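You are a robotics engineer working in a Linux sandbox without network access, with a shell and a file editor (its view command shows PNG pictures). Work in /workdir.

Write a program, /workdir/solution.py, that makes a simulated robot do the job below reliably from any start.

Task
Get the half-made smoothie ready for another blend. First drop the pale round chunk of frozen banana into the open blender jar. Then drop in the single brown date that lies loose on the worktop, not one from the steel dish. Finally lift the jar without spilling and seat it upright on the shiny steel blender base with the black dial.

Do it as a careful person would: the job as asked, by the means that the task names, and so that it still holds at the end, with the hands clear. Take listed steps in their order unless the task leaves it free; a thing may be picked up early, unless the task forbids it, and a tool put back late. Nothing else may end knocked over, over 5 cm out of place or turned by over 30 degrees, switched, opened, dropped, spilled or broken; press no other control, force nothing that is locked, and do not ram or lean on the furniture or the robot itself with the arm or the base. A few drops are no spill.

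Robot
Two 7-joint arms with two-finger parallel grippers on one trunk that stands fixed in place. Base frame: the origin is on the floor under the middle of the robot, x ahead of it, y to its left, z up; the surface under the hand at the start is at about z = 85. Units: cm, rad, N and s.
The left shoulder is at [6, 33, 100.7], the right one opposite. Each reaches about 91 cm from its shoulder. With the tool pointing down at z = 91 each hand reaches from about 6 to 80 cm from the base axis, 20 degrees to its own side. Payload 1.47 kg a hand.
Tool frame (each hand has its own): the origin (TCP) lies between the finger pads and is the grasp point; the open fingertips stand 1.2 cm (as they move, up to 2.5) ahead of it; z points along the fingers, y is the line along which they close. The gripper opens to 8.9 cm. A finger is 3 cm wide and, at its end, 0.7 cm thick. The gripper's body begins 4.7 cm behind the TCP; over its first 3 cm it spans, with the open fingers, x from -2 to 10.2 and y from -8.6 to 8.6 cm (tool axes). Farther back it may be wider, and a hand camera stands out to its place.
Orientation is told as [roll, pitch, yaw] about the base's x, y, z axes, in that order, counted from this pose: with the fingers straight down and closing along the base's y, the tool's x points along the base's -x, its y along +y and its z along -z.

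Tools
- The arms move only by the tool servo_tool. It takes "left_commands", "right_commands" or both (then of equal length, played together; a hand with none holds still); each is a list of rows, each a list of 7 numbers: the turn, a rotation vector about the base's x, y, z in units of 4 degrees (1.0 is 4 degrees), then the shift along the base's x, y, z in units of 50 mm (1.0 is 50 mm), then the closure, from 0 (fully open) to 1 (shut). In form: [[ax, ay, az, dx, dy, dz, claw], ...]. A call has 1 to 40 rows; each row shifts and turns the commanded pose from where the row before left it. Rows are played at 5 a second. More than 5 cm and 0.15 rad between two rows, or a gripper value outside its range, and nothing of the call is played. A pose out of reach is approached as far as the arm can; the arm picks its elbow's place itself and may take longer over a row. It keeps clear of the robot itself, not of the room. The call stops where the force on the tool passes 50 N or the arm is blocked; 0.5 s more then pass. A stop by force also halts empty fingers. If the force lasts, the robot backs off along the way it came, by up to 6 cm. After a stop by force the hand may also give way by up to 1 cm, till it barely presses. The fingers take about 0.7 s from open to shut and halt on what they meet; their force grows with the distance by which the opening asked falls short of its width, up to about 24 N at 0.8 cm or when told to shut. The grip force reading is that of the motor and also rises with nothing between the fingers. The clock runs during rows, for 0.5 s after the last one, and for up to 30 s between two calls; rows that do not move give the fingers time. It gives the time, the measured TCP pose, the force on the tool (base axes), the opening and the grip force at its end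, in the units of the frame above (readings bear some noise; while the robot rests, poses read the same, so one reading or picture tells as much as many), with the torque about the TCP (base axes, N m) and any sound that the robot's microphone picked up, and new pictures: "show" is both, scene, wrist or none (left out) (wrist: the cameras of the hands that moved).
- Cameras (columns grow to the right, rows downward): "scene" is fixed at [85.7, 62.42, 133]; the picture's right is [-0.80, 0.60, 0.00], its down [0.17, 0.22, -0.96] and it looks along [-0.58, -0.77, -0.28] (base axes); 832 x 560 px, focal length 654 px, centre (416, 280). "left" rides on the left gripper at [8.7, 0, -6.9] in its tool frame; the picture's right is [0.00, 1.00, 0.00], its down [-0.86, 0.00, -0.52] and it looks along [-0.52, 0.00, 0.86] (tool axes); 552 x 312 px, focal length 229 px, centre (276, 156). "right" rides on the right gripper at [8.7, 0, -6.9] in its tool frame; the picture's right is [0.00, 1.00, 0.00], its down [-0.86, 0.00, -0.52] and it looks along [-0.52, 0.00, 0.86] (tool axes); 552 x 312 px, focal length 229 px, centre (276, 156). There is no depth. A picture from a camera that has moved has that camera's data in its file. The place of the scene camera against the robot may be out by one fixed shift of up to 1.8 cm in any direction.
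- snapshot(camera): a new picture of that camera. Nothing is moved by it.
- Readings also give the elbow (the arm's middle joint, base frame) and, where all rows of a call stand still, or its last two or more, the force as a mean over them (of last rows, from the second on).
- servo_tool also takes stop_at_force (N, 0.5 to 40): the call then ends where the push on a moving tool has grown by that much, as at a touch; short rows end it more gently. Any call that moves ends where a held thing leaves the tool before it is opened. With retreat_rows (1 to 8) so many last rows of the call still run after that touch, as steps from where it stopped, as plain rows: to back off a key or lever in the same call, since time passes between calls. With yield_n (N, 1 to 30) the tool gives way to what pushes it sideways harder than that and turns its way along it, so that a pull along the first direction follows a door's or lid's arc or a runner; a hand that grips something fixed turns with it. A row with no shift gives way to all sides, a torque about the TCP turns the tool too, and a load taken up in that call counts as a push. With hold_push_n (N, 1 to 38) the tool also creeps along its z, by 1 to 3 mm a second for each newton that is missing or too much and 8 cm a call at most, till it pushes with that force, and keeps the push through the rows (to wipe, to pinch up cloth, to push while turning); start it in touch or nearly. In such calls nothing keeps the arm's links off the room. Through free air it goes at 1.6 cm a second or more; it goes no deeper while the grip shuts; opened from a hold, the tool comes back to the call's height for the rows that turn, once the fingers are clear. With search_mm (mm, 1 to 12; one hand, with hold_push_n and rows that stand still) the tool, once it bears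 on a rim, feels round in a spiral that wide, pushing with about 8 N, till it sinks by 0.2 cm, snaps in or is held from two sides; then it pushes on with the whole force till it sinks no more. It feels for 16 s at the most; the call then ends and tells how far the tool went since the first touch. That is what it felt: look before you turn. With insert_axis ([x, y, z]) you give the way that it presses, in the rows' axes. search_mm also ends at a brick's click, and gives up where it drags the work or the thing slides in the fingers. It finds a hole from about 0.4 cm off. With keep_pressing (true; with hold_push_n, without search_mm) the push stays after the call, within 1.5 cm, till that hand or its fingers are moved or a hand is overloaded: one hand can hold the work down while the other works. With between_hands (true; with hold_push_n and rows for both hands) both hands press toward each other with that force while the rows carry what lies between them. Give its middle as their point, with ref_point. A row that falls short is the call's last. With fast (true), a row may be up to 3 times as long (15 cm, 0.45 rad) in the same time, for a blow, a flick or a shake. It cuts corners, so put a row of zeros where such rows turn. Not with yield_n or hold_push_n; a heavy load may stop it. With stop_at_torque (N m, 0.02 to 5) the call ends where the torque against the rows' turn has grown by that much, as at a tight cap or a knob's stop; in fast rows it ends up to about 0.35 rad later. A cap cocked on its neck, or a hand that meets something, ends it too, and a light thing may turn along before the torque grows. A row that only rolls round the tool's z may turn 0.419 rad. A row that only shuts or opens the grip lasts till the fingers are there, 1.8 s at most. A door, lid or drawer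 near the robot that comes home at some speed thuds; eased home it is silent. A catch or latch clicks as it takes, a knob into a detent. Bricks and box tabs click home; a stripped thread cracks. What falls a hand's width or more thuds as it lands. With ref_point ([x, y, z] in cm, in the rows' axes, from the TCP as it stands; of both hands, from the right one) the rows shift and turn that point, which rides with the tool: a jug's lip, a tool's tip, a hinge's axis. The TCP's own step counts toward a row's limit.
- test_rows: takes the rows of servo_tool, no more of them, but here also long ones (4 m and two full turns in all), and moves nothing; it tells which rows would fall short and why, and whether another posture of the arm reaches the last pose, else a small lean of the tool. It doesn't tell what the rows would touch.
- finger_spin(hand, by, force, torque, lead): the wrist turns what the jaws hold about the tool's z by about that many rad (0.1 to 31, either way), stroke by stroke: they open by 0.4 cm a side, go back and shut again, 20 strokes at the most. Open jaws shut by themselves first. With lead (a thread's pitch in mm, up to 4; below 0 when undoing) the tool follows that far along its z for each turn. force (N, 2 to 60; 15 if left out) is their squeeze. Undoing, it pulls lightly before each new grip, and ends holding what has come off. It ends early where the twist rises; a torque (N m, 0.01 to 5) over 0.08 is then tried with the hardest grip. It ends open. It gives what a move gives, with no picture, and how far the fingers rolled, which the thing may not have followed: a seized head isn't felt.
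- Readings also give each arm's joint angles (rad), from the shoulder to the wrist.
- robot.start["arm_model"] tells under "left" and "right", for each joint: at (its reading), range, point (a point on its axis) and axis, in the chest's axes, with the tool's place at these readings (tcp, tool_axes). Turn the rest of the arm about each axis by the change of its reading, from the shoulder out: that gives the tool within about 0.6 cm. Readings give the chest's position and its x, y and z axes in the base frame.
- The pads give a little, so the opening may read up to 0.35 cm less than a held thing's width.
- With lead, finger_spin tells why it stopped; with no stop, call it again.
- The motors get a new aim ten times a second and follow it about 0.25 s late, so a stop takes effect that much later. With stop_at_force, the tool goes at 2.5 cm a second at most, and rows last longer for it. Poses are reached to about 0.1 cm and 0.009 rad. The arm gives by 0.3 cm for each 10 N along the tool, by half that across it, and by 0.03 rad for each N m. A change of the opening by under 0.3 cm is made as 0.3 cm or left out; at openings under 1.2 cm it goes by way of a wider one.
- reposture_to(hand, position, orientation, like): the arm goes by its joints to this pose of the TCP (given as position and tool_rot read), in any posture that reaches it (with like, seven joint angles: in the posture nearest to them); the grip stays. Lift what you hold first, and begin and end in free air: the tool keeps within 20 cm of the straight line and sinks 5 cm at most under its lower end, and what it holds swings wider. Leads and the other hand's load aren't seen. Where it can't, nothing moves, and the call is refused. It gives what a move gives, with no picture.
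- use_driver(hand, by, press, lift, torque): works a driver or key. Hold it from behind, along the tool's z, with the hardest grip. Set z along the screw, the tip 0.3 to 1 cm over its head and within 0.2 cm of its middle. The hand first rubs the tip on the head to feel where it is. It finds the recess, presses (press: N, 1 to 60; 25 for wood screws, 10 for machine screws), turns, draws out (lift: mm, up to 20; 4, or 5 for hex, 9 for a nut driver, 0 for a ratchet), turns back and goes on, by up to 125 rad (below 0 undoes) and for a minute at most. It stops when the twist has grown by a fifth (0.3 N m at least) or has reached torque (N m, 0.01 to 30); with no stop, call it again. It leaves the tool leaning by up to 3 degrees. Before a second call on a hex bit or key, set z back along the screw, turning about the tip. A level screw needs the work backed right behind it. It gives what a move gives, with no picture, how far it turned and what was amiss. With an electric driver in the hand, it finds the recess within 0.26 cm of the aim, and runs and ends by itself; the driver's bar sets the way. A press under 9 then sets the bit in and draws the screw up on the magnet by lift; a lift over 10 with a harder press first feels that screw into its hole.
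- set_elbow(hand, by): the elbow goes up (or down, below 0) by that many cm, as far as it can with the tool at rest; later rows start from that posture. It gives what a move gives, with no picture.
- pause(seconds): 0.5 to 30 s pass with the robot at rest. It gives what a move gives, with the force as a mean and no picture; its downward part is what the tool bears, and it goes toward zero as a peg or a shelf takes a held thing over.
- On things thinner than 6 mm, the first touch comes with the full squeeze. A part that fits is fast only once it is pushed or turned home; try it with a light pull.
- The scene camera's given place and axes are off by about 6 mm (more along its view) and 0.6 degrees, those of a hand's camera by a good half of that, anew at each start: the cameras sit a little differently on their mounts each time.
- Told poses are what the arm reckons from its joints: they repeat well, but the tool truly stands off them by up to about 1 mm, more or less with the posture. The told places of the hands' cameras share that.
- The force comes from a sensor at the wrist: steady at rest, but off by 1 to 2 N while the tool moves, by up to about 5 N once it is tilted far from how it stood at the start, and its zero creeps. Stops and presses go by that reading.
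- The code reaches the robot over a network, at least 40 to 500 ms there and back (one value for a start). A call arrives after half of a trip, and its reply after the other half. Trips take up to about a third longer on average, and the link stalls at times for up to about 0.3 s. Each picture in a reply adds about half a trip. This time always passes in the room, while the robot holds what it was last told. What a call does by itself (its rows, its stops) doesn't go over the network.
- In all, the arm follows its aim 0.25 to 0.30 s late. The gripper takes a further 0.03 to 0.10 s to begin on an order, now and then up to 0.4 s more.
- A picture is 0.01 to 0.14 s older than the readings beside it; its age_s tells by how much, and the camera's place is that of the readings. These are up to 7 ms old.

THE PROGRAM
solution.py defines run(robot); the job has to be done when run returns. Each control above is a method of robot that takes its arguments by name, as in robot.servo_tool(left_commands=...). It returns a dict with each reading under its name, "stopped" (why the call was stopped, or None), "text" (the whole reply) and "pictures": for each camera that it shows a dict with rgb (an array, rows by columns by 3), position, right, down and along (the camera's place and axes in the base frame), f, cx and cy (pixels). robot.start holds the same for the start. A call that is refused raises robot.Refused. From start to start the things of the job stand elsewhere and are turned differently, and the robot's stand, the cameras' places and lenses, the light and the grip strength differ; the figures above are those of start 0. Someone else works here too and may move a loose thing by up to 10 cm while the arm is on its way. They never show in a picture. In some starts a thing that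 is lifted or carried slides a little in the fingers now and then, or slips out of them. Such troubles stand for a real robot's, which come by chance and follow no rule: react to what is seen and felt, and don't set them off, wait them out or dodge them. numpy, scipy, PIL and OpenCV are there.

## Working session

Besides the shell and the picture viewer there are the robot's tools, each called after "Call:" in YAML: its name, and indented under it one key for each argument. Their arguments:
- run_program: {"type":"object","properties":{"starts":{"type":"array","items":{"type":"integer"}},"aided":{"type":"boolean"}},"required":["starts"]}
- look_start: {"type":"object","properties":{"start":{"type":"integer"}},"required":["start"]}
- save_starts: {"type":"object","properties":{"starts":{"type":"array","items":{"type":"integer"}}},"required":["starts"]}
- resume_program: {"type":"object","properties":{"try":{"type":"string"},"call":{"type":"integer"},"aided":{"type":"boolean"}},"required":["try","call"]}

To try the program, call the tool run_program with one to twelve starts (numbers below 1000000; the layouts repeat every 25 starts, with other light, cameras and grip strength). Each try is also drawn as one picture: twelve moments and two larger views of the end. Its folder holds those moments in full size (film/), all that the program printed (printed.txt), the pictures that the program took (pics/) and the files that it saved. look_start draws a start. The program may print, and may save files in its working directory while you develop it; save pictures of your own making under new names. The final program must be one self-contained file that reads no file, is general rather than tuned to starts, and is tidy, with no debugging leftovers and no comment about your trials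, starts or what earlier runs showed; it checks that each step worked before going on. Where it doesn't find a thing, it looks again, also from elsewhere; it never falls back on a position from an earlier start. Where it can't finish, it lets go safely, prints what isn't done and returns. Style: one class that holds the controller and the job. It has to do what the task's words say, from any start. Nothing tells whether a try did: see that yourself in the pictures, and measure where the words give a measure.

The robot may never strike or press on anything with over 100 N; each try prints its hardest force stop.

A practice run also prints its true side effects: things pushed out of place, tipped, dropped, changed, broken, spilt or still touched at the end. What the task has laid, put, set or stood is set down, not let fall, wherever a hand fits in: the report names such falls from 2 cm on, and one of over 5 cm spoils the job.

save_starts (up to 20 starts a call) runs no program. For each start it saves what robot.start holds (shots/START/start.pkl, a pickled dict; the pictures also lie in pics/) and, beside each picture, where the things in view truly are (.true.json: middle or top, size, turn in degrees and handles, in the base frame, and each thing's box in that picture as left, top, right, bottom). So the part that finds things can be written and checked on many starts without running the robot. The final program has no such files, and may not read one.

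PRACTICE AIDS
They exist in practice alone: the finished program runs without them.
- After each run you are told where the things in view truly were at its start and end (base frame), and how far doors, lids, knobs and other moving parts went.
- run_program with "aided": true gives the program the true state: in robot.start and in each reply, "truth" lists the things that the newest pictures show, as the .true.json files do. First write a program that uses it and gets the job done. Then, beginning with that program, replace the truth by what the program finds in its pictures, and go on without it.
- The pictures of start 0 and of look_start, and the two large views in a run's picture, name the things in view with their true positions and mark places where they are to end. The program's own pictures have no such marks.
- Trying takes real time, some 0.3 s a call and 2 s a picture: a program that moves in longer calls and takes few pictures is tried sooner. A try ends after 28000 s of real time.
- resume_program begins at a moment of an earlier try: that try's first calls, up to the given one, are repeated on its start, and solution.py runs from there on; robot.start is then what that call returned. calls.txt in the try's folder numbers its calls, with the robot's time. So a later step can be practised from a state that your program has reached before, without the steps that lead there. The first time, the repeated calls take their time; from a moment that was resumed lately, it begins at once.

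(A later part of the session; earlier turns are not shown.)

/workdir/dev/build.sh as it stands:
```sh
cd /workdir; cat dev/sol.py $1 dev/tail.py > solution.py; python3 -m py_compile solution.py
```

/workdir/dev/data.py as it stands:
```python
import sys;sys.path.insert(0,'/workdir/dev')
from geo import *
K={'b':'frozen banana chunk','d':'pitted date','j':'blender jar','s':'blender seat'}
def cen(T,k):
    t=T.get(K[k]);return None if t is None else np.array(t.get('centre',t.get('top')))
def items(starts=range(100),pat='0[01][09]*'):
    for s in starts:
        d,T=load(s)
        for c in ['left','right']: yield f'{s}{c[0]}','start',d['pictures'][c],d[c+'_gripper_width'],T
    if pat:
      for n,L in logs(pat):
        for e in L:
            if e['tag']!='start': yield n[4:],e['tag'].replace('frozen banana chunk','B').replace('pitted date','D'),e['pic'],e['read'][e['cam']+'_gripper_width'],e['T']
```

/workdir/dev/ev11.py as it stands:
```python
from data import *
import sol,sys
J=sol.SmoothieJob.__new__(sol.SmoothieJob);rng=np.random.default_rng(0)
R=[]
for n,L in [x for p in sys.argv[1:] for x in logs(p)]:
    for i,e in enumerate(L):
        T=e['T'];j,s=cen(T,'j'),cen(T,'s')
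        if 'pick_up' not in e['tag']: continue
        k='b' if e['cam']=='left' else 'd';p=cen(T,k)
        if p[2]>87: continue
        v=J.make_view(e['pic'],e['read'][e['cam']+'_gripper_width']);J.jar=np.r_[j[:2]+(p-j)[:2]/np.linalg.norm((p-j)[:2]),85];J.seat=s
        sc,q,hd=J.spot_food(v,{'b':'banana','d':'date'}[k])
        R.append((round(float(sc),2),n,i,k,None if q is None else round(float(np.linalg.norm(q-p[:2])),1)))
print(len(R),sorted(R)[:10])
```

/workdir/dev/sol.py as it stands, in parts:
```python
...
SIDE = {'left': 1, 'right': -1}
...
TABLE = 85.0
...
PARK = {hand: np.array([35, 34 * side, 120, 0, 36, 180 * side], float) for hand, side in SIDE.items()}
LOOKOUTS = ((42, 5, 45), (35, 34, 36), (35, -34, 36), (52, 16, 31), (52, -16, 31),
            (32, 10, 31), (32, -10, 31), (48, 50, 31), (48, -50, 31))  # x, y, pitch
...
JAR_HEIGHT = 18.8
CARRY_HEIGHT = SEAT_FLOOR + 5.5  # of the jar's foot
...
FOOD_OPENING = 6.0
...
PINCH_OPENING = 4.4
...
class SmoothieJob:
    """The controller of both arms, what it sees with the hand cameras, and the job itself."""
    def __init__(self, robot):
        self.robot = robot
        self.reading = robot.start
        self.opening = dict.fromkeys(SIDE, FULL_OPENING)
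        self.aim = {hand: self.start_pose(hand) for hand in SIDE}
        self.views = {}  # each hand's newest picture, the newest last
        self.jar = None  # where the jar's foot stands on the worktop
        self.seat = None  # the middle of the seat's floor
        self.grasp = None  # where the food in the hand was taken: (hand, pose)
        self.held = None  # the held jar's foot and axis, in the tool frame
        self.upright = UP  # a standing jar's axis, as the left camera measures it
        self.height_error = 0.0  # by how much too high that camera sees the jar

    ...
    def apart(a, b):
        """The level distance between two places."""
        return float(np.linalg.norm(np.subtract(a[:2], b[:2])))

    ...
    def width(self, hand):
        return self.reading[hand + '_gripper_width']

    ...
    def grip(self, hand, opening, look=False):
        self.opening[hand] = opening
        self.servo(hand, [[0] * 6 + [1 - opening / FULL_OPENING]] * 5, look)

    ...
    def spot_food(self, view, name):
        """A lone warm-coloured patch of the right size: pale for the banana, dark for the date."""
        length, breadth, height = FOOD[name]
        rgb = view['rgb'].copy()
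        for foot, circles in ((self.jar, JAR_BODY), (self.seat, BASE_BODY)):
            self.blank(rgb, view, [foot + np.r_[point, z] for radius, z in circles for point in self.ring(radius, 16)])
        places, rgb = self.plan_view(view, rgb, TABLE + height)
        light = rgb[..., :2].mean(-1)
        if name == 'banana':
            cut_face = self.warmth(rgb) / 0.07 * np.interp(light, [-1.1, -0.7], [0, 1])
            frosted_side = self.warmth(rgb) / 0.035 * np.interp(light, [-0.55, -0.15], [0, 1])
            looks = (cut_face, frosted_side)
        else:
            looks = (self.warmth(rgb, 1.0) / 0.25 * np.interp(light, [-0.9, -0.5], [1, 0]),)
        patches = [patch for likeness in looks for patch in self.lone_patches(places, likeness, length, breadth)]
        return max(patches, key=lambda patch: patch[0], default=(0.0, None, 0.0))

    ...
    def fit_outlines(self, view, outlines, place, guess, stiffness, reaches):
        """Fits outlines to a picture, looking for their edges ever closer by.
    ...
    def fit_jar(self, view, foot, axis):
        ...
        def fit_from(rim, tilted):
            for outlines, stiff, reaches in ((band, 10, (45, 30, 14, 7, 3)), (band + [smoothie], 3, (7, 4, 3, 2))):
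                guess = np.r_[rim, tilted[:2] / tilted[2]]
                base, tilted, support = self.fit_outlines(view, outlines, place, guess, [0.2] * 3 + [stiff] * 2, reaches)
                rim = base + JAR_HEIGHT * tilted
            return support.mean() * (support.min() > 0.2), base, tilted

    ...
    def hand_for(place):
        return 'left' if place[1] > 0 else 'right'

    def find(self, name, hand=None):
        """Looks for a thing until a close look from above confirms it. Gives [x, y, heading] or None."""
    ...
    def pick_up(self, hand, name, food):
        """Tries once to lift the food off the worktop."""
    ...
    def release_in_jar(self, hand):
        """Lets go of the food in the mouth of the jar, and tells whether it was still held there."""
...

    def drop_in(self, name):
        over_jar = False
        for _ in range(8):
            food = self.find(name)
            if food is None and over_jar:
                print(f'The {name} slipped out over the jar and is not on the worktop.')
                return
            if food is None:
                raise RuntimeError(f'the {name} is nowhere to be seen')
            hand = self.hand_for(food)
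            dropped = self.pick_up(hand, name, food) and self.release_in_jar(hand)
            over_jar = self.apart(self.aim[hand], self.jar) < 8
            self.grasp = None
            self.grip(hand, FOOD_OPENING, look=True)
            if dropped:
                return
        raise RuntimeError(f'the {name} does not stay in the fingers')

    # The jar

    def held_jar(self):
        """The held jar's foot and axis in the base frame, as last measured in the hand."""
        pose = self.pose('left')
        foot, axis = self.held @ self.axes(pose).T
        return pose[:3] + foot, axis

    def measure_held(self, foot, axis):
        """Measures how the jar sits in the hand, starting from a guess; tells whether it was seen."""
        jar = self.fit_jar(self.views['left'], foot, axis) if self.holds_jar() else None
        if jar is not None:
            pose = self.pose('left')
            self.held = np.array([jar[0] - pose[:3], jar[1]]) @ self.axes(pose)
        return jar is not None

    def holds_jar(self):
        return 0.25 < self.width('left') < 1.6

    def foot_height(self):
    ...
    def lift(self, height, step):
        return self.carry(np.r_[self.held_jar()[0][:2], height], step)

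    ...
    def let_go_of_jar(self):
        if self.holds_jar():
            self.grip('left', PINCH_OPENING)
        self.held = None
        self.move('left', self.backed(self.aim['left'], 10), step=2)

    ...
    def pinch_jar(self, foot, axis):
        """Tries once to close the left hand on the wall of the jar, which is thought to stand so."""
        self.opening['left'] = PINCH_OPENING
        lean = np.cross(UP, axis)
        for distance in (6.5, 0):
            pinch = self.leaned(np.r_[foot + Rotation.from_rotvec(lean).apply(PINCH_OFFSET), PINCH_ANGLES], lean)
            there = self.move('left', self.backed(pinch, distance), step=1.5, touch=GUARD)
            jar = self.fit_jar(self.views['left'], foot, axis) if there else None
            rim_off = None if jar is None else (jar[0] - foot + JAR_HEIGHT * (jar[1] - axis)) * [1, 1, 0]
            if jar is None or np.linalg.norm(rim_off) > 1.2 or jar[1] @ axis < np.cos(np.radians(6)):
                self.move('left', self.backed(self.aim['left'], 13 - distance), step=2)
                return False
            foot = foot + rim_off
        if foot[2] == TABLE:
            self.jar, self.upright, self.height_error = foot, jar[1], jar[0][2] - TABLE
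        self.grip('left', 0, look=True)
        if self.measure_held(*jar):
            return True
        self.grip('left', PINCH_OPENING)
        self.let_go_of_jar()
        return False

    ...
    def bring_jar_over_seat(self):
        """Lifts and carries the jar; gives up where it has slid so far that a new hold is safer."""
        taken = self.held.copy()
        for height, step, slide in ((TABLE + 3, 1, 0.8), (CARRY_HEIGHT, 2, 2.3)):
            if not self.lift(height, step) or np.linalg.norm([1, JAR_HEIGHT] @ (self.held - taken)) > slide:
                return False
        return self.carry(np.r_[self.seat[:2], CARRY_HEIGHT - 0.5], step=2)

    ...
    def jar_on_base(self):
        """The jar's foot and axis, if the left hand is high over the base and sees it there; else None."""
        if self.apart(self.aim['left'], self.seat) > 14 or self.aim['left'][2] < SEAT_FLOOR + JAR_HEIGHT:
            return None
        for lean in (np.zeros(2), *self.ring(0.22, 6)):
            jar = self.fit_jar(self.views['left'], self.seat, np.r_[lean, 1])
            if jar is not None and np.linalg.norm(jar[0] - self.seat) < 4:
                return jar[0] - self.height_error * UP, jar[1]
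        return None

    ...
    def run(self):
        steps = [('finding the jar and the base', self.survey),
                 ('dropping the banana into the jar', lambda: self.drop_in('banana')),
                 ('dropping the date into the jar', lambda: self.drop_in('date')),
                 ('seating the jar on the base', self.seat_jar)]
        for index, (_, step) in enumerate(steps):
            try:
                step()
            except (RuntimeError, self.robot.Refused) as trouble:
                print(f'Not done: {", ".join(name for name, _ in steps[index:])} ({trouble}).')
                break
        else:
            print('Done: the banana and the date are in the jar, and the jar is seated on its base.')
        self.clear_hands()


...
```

View /workdir/dev/m1.png

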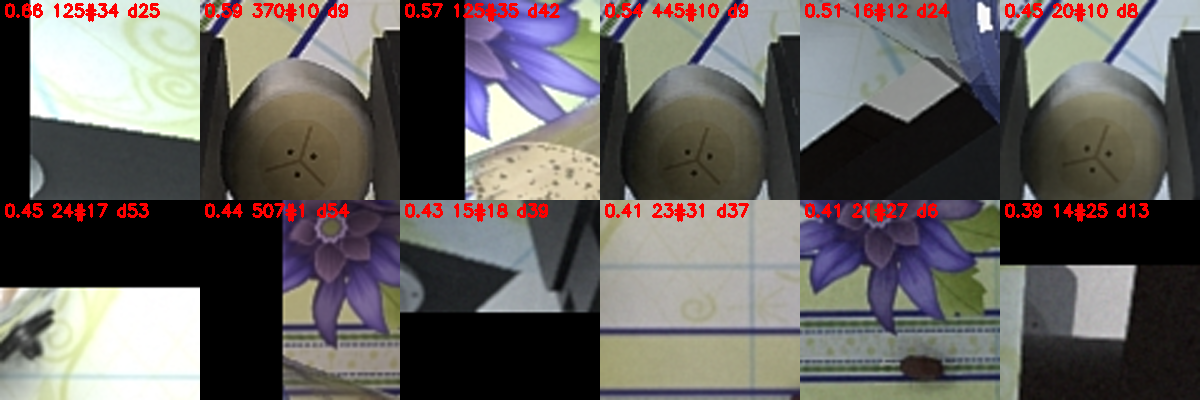

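```bash
cd /workdir; python3 - <<'E'
s=open('dev/sol.py').read()
s=s.replace('''            looks = (cut_face, frosted_side)
''','''            looks = (cut_face,) if self.grasp is None else (cut_face, frosted_side)  # once handled, it may lie anyhow
''')
s=s.replace('''        self.grasp = None  # where the food in the hand was taken: (hand, pose)
''','''        self.grasp = None  # where the fingers last closed on the food that is due: (hand, pose)
''')
a=s.index('    def drop_in'); b=s.index('    # The jar\n')
s=s[:a]+'''    def drop_in(self, name):
        over_jar = False
        for _ in range(8):
            food = self.find(name)
            if food is None and over_jar:
                print(f'The {name} slipped out over the jar and is not on the worktop.')
                break
            if food is None:
                raise RuntimeError(f'the {name} is nowhere to be seen')
            hand = self.hand_for(food)
            dropped = self.pick_up(hand, name, food) and self.release_in_jar(hand)
            over_jar = self.apart(self.aim[hand], self.jar) < 8
            self.grip(hand, FOOD_OPENING, look=True)
            if dropped:
                break
        else:
            raise RuntimeError(f'the {name} does not stay in the fingers')
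        self.grasp = None

'''+s[b:]
open('dev/sol.py','w').write(s)
E
sed -i 's/^J=sol.SmoothieJob.__new__(sol.SmoothieJob)/J=sol.SmoothieJob.__new__(sol.SmoothieJob);J.grasp=None/' dev/ev4.py dev/ev7.py dev/ev9.py dev/ev11.py; awk '/> drop_in \(banana/{f=1} /< drop_in/{if(f)exit} f' runs/019_start202/log.txt | grep -A12 "> release" | cut -c1-220; grep -h " B\[" runs/019*/log.txt | grep -o "B\[[^]]*, \(8[7-9]\|9[0-9]\)\.[0-9]\] t[0-9]*" | head -8 | paste -sd' '
```

```text
  > release_in_jar (left)
   [56.2] #11 l [ 43.01  -2.66 112.72   0.17  31.11 135.68] F [0.1, 0.2, -0.6] w 3.08 27.8  B[43.6, -3.3, 111.2] t46 y-125.0  
   < spot_rim (0.94,[44.42 -4.08],0.00) 
   [60.7] #12 l [ 43.89  -3.34 104.15   0.06  31.   135.73] F [0.2, 0.1, -0.1] w 3.08 27.2  B[44.5, -3.9, 102.6] t46 y-125.0  
   < spot_rim (0.87,[44.2 -4.1],0.00) 
   [63.2] # l [ 43.89  -3.35 104.23   0.11  31.11 136.19] F [-0.3, 0.1, 0.0] w 5.2 0.0  B[43.1, -6.4, 89.2] t92 y-43.0  
   [64.6] # l [ 42.96  -2.72 112.75   0.11  31.   135.68] F [0.0, 0.0, -0.3] w 5.2 0.0  B[42.7, -6.3, 89.1] t98 y-14.0  
   [66.8] # l [ 42.93  -2.77 112.74   0.11  31.   135.68] F [0.0, 0.3, -0.4] w 0.0 22.6   
  < release_in_jar True 
  [69.4] #13 l [ 42.93  -2.77 112.74   0.11  31.   135.68] F [0.0, 0.1, -0.7] w 6.0 0.1   
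B[43.1, -6.4, 89.2] t92 B[42.7, -6.3, 89.1] t98 B[42.2, -5.9, 89.1] t97 B[45.7, -1.8, 89.4] t72 B[45.8, -1.7, 89.1] t97 B[45.9, -1.3, 89.1] t97 B[52.8, 10.1, 90.0] t148 B[53.8, 9.2, 89.3] t157
```

```bash
cd /workdir; python3 - <<'E'
s=open('dev/sol.py').read()
s=s.replace('''        return 0.25 < self.width('left') < 1.6
''','''        return self.opening['left'] == 0 and self.width('left') > 0.25

    def pinch_depth(self):
        """How far below the rim the fingers hold the jar."""
        foot, axis = self.held
        return JAR_HEIGHT + foot @ axis
''')
s=s.replace('''        if self.measure_held(*jar):
            return True
        self.grip('left', PINCH_OPENING)
        self.let_go_of_jar()
''','''        if self.width('left') < 1.5 and self.measure_held(*jar):
            return True
        self.let_go_of_jar()
''')
s=s.replace('''        taken = self.held.copy()
        for height, step, slide in ((TABLE + 3, 1, 0.8), (CARRY_HEIGHT, 2, 2.3)):
            if not self.lift(height, step) or np.linalg.norm([1, JAR_HEIGHT] @ (self.held - taken)) > slide:
''','''        taken = self.pinch_depth()
        for height, step, slide in ((TABLE + 3, 1, 0.8), (CARRY_HEIGHT, 2, 2.2)):
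            if not self.lift(height, step) or taken - self.pinch_depth() > slide:
''')
s=s.replace("except (RuntimeError, self.robot.Refused) as trouble:","except Exception as trouble:")
open('dev/sol.py','w').write(s)
E
python3 - <<'E'
import glob,re,numpy as np
np.set_printoptions(precision=2,suppress=True)
fs=[];fin=[];dep=[];col=[]
for f in glob.glob('/workdir/runs/01[5789]*/log.txt'):
    t=open(f).read()
    fs+=[float(x) for x in re.findall(r'fit_seat \[.*?\] \(\[(0\.\d+|1\.0)\]',t)]
    if '019' in f or '015' in f:
        seat=np.array(re.findall(r'locate_seat None \[(.*?)\]',t)[-1].split(),float)
        J=[[np.array(x.split(),float) for x in m] for m in re.findall(r'< fit_jar \(\[(.*?)\],\[(.*?)\]',t)]
        fin.append(np.r_[J[-1][0]-seat-[0,0,J[-3][0][2]-85],np.degrees(J[-1][1]-J[-3][1])[:2]])
        for part in t.split('> pinch_jar')[1:]:
            M=[[np.array(x.split(),float) for x in m] for m in re.findall(r'rim_t \[(.*?)\] ax_t \[(.*?)\]',part)]
            d=[r@np.radians(a) for r,a in M]
            if len(d)>2: dep.append([d[0]-d[1],d[0]-d[2],d[0]-d[-1]])
print('fit_seat',np.percentile(fs,[0,5,50]));fin=np.array(fin);print('final',fin.mean(0),np.abs(fin).max(0),np.linalg.norm(fin[:,:3],axis=1).max())
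print(np.sort(np.array(dep),0).T)
E
```

```text
fit_seat [0.83 0.86 0.93]
final [-0.01  0.03 -0.03  0.12 -0.12] [0.13 0.16 0.24 0.57 0.57] 0.25019992006394676
[[-0.27 -0.21 -0.17 -0.14 -0.13 -0.11 -0.1  -0.1  -0.1  -0.07 -0.07 -0.07
  -0.06 -0.04 -0.04 -0.01  0.03  0.08  0.09  0.16  0.17  0.25  0.38  0.46
   0.53  0.68  1.02  2.32]
 [-0.23 -0.1  -0.05 -0.04 -0.04 -0.03 -0.02 -0.02 -0.    0.01  0.01  0.02
   0.02  0.02  0.02  0.03  0.06  0.06  0.08  0.1   0.11  0.12  0.12  0.21
   0.28  0.48  1.08  1.78]
 [-0.1  -0.08 -0.08 -0.07 -0.07 -0.06 -0.06 -0.06 -0.06 -0.06 -0.04 -0.03
  -0.03 -0.03 -0.03 -0.02 -0.02 -0.01 -0.01 -0.01 -0.    0.02  0.06  0.46
   0.52  0.57  1.08  1.78]]
```

```bash
cd /workdir; sed -i "s/if self.apart(self.aim\['left'\], self.seat) > 14 or/if self.apart(self.aim['left'], self.seat) > 22 or/" dev/sol.py; awk 'length>120{print FILENAME": "FNR": "length}' dev/sol.py; python3 -m pyflakes dev/sol.py 2>&1 | head; sed -n '/# Looking for things/,/# The jar$/p' dev/sol.py
```

```text
dev/sol.py: 408: 121
python3.13: No module named pyflakes
    # Looking for things

    def lookouts(self):
        """The newest pictures, and then new ones from all over the worktop."""
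        yield from reversed(list(self.views.values()))
        for x, y, pitch in LOOKOUTS:
            hand = self.hand_for((x, y))
            self.travel(hand, np.array([x, y, 121, 0, pitch, 180 * SIDE[hand]], float))
            yield self.views[hand]

    @staticmethod
    def hand_for(place):
        return 'left' if place[1] > 0 else 'right'

    def find(self, name, hand=None):
        """Looks for a thing until a close look from above confirms it. Gives [x, y, heading] or None."""
        for view in self.lookouts():
            guess = self.spot(view, name)
            for _ in range(3):
                if guess is None:
                    break
                looker = hand or self.hand_for(guess)
                self.travel(looker, self.above(looker, guess, TRAVEL + 2, 4))
                found = self.spot(self.views[looker], name)
                if found is not None and self.apart(found, guess) < 3:
                    return found
                guess = found
        return None

    def locate_jar(self, hand):
        found = self.find('jar', hand)
        if found is None:
            raise RuntimeError('the jar is nowhere to be seen')
        self.jar = np.r_[found[:2], TABLE]

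    def notice_jar(self, view):
        """Updates the jar's place if the picture shows it, and tells by how much it changed."""
        found = self.spot(view, 'jar')
        if found is None:
            return None
        change = self.apart(found, self.jar)
        self.jar = np.r_[found[:2], TABLE]
        return change

    def locate_seat(self):
        """Measures the seat from straight above, with the camera turned as it is when the jar is held."""
        for _ in range(3):
            found = self.find('blender base', 'left') if self.seat is None else self.seat
            if found is None:
                break
            self.seat = None
            self.travel('left', np.r_[found[0] - 4, found[1], SEAT_FLOOR + 17, 0, CAMERA_DOWN, 180])
            seen = self.spot(self.views['left'], 'blender base')
            if seen is not None:
                self.seat = self.fit_seat(self.views['left'], np.r_[seen[:2], SEAT_FLOOR])
            if self.seat is not None and self.apart(self.seat, found) < 2:
                self.seat[2] = SEAT_FLOOR
                return
        raise RuntimeError('the seat of the blender base is nowhere to be seen')

    # Banana and date

    def clearance(self, points):
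        """How far points keep from the jar, the base and the crockery that stands left of the base."""
        x, y, z = (points - self.seat).T
        gaps = [np.maximum.reduce([-BACK_ROW - x, -y, z - 6.5])]
        for foot, circles in ((self.jar, JAR_BODY), (self.seat, BASE_BODY)):
            radii, heights = np.transpose(circles)
            local = points - foot
            beside = np.hypot(local[:, 0], local[:, 1]) - np.interp(local[:, 2], heights, radii)
            gaps.append(np.maximum(beside, local[:, 2] - heights[-1]))
        return np.min(gaps)

    def approach(self, grasp):
        """The poses on the way down to a grasp at which the hand looks again."""
        highest = (TRAVEL - 2 - grasp[2]) / -self.axes(grasp)[2, 2]
        return [self.backed(grasp, distance) for distance in (highest, 11, 4.5)]

    def plan_grasp(self, hand, name, food):
        """The grasp in reach that keeps clear of other things, stands straightest and suits the shape."""
        outline = np.concatenate([list(itertools.product(*np.linspace(*box, 5).T)) for box in HAND_BOXES])
        swept = np.concatenate([outline - distance * UP for distance in range(0, 18, 3)])
        options = []
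        for turn, pitch in itertools.product(range(0, 325, 10), (0, 15, 30, -15)):
            yaw = self.bearing(hand, food) + SIDE[hand] * turn
            tip_depth = 2.5 * np.cos(np.radians(pitch)) + 1.5 * abs(np.sin(np.radians(pitch)))
            grasp = np.r_[food[:2], TABLE + 0.25 + tip_depth, 0, pitch, yaw]
            clearance = self.clearance(grasp[:3] + swept @ self.axes(grasp).T)
            cost = 3 * max(0, 2.5 - clearance) + abs(pitch) / 15 + abs(turn - 180) / 200
            if name == 'date':
                askew = abs((yaw - food[2] + 90) % 180 - 90)
                cost += min((askew / 14) ** 2, 4 + ((90 - askew) / 8) ** 2)
            if clearance > -1:
                options.append((cost, grasp))
        for _, grasp in sorted(options, key=lambda option: option[0])[:25]:
            if self.in_reach(hand, [self.approach(grasp)[0], grasp]):
                return grasp
        raise RuntimeError(f'there is no room to take hold of the {name}')

    def holds_food(self, hand):
        return 1.0 < self.width(hand) < 4.6

    def pick_up(self, hand, name, food):
        """Tries once to lift the food off the worktop."""
        self.notice_jar(self.views[hand])
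        self.opening[hand] = FOOD_OPENING
        grasp = self.plan_grasp(hand, name, food)
        if not self.travel(hand, self.approach(grasp)[0]):
            return False
        for stage in range(3):
            jar_moved = (self.notice_jar(self.views[hand]) or 0) > 4
            seen = self.spot(self.views[hand], name)
            seen = grasp if seen is None else seen
            if jar_moved or self.apart(seen, grasp) > (3.5, 2, 1.2)[stage]:
                break
            grasp[:2] = seen[:2]
            if not self.move(hand, [*self.approach(grasp), grasp][stage + 1], step=2, touch=GUARD, look=stage < 2):
                break
        else:
            self.grip(hand, 0)
            self.grasp = (hand, grasp)
            if not self.holds_food(hand):
                self.grip(hand, FOOD_OPENING)
        self.move(hand, self.approach(grasp)[0], step=3)
        return self.holds_food(hand)

    def release_in_jar(self, hand):
        """Lets go of the food in the mouth of the jar, and tells whether it was still held there."""
        for _ in range(5):
            self.travel(hand, self.above(hand, self.jar, TRAVEL + 1, 2))
            if not self.holds_food(hand):
                return False
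            moved = self.notice_jar(self.views[hand])
            if moved is None:
                self.locate_jar(hand)
            if moved is None or moved > 1.5:
                continue
            inside = self.move(hand, self.above(hand, self.jar, TABLE + JAR_HEIGHT + 0.7, 1), step=2, touch=GUARD)
            if not self.holds_food(hand):
                return False
            moved = self.notice_jar(self.views[hand])
            if inside and moved is not None and moved < 1.5:
                self.grip(hand, self.width(hand) + 2.2)
                self.move(hand, self.above(hand, self.jar, TRAVEL + 1, 2), look=False)
                self.grip(hand, 0)
                if not self.holds_food(hand):
                    return True
        raise RuntimeError('the hand does not get into the mouth of the jar')

    def drop_in(self, name):
        over_jar = False
        for _ in range(8):
            food = self.find(name)
            if food is None and over_jar:
                print(f'The {name} slipped out over the jar and is not on the worktop.')
                break
            if food is None:
                raise RuntimeError(f'the {name} is nowhere to be seen')
            hand = self.hand_for(food)
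            dropped = self.pick_up(hand, name, food) and self.release_in_jar(hand)
            over_jar = self.apart(self.aim[hand], self.jar) < 8
            self.grip(hand, FOOD_OPENING, look=True)
            if dropped:
                break
        else:
            raise RuntimeError(f'the {name} does not stay in the fingers')
        self.grasp = None

    # The jar
```

```bash
cd /workdir; python3 - <<'E'
s=open('dev/sol.py').read()
s=s.replace('''                base, tilted, support = self.fit_outlines(view, outlines, place, guess, [0.2] * 3 + [stiff] * 2, reaches)
''','''                stiffness = [0.2, 0.2, 0.2, stiff, stiff]
                base, tilted, support = self.fit_outlines(view, outlines, place, guess, stiffness, reaches)
''')
s=s.replace("np.array([x, y, 121, 0, pitch, 180 * SIDE[hand]], float)","np.array([x, y, LOOKOUT_HEIGHT, 0, pitch, 180 * SIDE[hand]])")
s=s.replace('''LOOKOUTS = (''','''LOOKOUT_HEIGHT = 121.0
LOOKOUTS = (''')
open('dev/sol.py','w').write(s)
E
cat > dev/x3.py <<'E'

def _off(self, tag, size):
    k = int(abs(self.robot.start['left_position'][0]) * 100) + len(self.__dict__.setdefault('done', set())) * 2
    if tag in self.done: return np.zeros(3)
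    self.done.add(tag); return size * np.r_[np.cos(k), np.sin(k), 0]
_pick = SmoothieJob.pick_up
SmoothieJob.pick_up = lambda self, hand, name, food: _pick(self, hand, name, food + _off(self, name, 6) * [0.5, 1, 0])
_rel = SmoothieJob.release_in_jar
def _release(self, hand):
    self.jar = self.jar + _off(self, 'rel' + hand, 9.5); return _rel(self, hand)
SmoothieJob.release_in_jar = _release
_take = SmoothieJob.take_jar_from_worktop
def _t(self):
    self.jar = self.jar + _off(self, 'take', 9.5)
    o = _off(self, 'seat', (2.0, 5.0, 9.0)[int(abs(self.robot.start['left_position'][1]) * 100) % 3]); self.seat = self.seat + o; print('seat off', o)
    return _take(self)
SmoothieJob.take_jar_from_worktop = _t
_pin = SmoothieJob.pinch_jar
SmoothieJob.pinch_jar = lambda self, foot, axis: _pin(self, foot + _off(self, 'pinch', 4), axis)
E
sh dev/build.sh dev/x3.py
```

```text
(no output)
```

Call:
run_program:
  starts: [605,631,664,698]
  aided: true

```text
start 605: the program ran to its end; ended at 421 s after 167 calls; force stops 0; side effects: none; picture: runs/020_start605/film.png
truly, at the start (base frame, cm): frozen banana chunk middle [36.0, 18.0, 86.2], turned 85.0 degrees; blender jar middle [54.3, -17.2, 94.4], turned -72.0 degrees; pitted date middle [35.9, -18.6, 85.8], turned -84.0 degrees; blender seat top [68.8, 1.9, 97.4], turned -90.0 degrees
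truly, at the end (base frame, cm): blender jar middle [68.8, 2.0, 106.8], turned -81.0 degrees; plastic milk jug middle [66.1, 30.5, 92.5], turned 120.0 degrees; tall glass middle [64.0, 43.0, 91.8], turned -90.0 degrees
truly, parts that move: blender drive coupling turns from 0 (shut) to 360 (open) degrees: 0 at the start, 0 to 0 on the way, -0 at the end; blender speed dial turns from 0 (shut) to 100 (open) degrees: 0 at the start, 0 to 0 on the way, 0 at the end; microwave door turns from 0 (shut) to 100 (open) degrees: 0 at the start, 0 to 0 on the way, 0 at the end; food processor dial turns from 0 (shut) to 60 (open) degrees: 0 at the start, 0 to 0 on the way, 0 at the end; right cupboard door turns from 0 (shut) to 108 (open) degrees: 0 at the start, 0 to 0 on the way, 0 at the end
seat off [0.13 2.   0.  ]
seat off [0. 0. 0.]
Done: the banana and the date are in the jar, and the jar is seated on its base.
t 420.6 {'find': '8/8', 'pick_up': '2/4', 'release_in_jar': '2/2', 'pinch_jar': '2/3', 'bring_jar_over_seat': '2/2', 'lower': '20/20', 'measure_held': '82/82'}

start 631: the program ran to its end; ended at 409 s after 166 calls; force stops 0; side effects: none; picture: runs/020_start631/film.png
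truly, at the start (base frame, cm): frozen banana chunk middle [52.6, 14.2, 86.2], turned -73.0 degrees; blender jar middle [39.3, 2.4, 94.4], turned 55.0 degrees; pitted date middle [53.6, -46.4, 85.8], turned -94.0 degrees; blender seat top [68.8, 6.9, 97.4], turned -90.0 degrees; blender drive coupling middle [68.8, 6.9, 96.8], turned to 0.0 degrees (shut 0.0, open 360.0); blender speed dial middle [61.7, 2.1, 89.0], turned to 0.0 degrees (shut 0.0, open 100.0)
truly, at the end (base frame, cm): blender jar middle [68.8, 7.0, 106.8], turned 54.0 degrees; plastic milk jug middle [66.1, 35.5, 92.5], turned 120.0 degrees; tall glass middle [64.0, 48.0, 91.8], turned -90.0 degrees
truly, parts that move: blender drive coupling turns from 0 (shut) to 360 (open) degrees: 0 at the start, 0 to 0 on the way, 0 at the end; blender speed dial turns from 0 (shut) to 100 (open) degrees: 0 at the start, 0 to 0 on the way, 0 at the end; microwave power dial turns from 0 (shut) to 180 (open) degrees: 180 at the start, 180 to 180 on the way, 180 at the end; microwave timer dial turns from 0 (shut) to 300 (open) degrees: 0 at the start, 0 to 0 on the way, 0 at the end; microwave door turns from 0 (shut) to 100 (open) degrees: 0 at the start, 0 to 0 on the way, 0 at the end; food processor dial turns from 0 (shut) to 60 (open) degrees: 0 at the start, 0 to 0 on the way, 0 at the end
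seat off [ 6.3  -6.43  0.  ]
seat off [0. 0. 0.]
Done: the banana and the date are in the jar, and the jar is seated on its base.
t 409.3 {'find': '9/9', 'pick_up': '2/4', 'release_in_jar': '2/2', 'pinch_jar': '2/3', 'bring_jar_over_seat': '2/2', 'lower': '20/20', 'measure_held': '78/78'}

start 664: the program ran to its end; ended at 409 s after 159 calls; force stops 0; side effects: none; picture: runs/020_start664/film.png
truly, at the start (base frame, cm): frozen banana chunk middle [33.5, 41.8, 86.2], turned 89.0 degrees; blender jar middle [39.9, -0.4, 94.4], turned 60.0 degrees; pitted date middle [46.8, -15.7, 85.8], turned -16.0 degrees; blender seat top [68.8, 6.9, 97.4], turned -90.0 degrees
truly, at the end (base frame, cm): blender jar middle [68.8, 7.0, 106.8], turned 62.0 degrees; blender seat top [68.7, 6.9, 97.4], turned -90.0 degrees; plastic milk jug middle [66.1, 35.5, 92.5], turned 120.0 degrees; tall glass middle [64.0, 48.0, 91.8], turned -90.0 degrees
truly, parts that move: blender drive coupling turns from 0 (shut) to 360 (open) degrees: 0 at the start, 0 to 0 on the way, -0 at the end; blender speed dial turns from 0 (shut) to 100 (open) degrees: 0 at the start, 0 to 0 on the way, 0 at the end; microwave door turns from 0 (shut) to 100 (open) degrees: 0 at the start, 0 to 0 on the way, 0 at the end; pulse button slides from 0 (shut) to 3 (open) mm: -0 at the start, -0 to -0 on the way, -0 at the end; food processor dial turns from 0 (shut) to 60 (open) degrees: 0 at the start, 0 to 0 on the way, 0 at the end; lid shutter slides from 0 (shut) to 14 (open) mm: 0 at the start, 0 to 0 on the way, 0 at the end
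seat off [7.99 4.14 0.  ]
seat off [0. 0. 0.]
Done: the banana and the date are in the jar, and the jar is seated on its base.
t 408.6 {'find': '8/8', 'pick_up': '2/3', 'release_in_jar': '2/2', 'pinch_jar': '2/3', 'bring_jar_over_seat': '2/2', 'lower': '20/20', 'measure_held': '74/74'}

start 698: the program ran to its end; ended at 331 s after 142 calls; force stops 0; side effects: none; picture: runs/020_start698/film.png
truly, at the start (base frame, cm): frozen banana chunk middle [52.4, 33.7, 86.2], turned 1.0 degrees; blender jar middle [40.5, 15.3, 94.4], turned -30.0 degrees; pitted date middle [50.5, -21.6, 85.8], turned 142.0 degrees; blender seat top [68.8, 6.9, 97.4], turned -90.0 degrees; blender speed dial middle [61.7, 2.1, 89.0], turned to 0.0 degrees (shut 0.0, open 100.0); blender drive coupling middle [68.8, 6.9, 96.8], turned to 0.0 degrees (shut 0.0, open 360.0)
truly, at the end (base frame, cm): blender jar middle [68.8, 7.0, 106.8], turned -27.0 degrees; plastic milk jug middle [66.1, 35.5, 92.5], turned 120.0 degrees; tall glass middle [64.0, 48.0, 91.8], turned -90.0 degrees
truly, parts that move: blender speed dial turns from 0 (shut) to 100 (open) degrees: 0 at the start, 0 to 0 on the way, 0 at the end; blender drive coupling turns from 0 (shut) to 360 (open) degrees: 0 at the start, 0 to 0 on the way, -0 at the end; microwave door turns from 0 (shut) to 100 (open) degrees: 0 at the start, 0 to 0 on the way, 0 at the end; food processor dial turns from 0 (shut) to 60 (open) degrees: 0 at the start, 0 to 0 on the way, 0 at the end
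seat off [-5.    0.09  0.  ]
seat off [0. 0. 0.]
Done: the banana and the date are in the jar, and the jar is seated on its base.
t 331.1 {'find': '6/6', 'pick_up': '2/3', 'release_in_jar': '2/2', 'pinch_jar': '2/3', 'bring_jar_over_seat': '2/2', 'lower': '20/20', 'measure_held': '61/61'}
```

```bash
cd /workdir; python3 dev/stat.py '020*'
```

```text
020_start605 slide 0.7/1deg z102 t9 bring; slide 0.5/2deg z99 t95 set_j; slide 0.4/3deg z103 t198 put_j; slide 0.4/1deg z88 t2 bring
020_start631 slide 0.4/1deg z103 t5 bring; slide 0.2/2deg z103 t182 put_j
020_start664 slide 0.5/2deg z102 t190 put_j; slide 0.3/1deg z90 t193 put_j
020_start698 slide 0.3/1deg z103 t133 put_j; slide 0.3/1deg z90 t136 put_j; slide 0.6/1deg z87 t2 bring; slide 0.5/0deg z102 t4 bring
```

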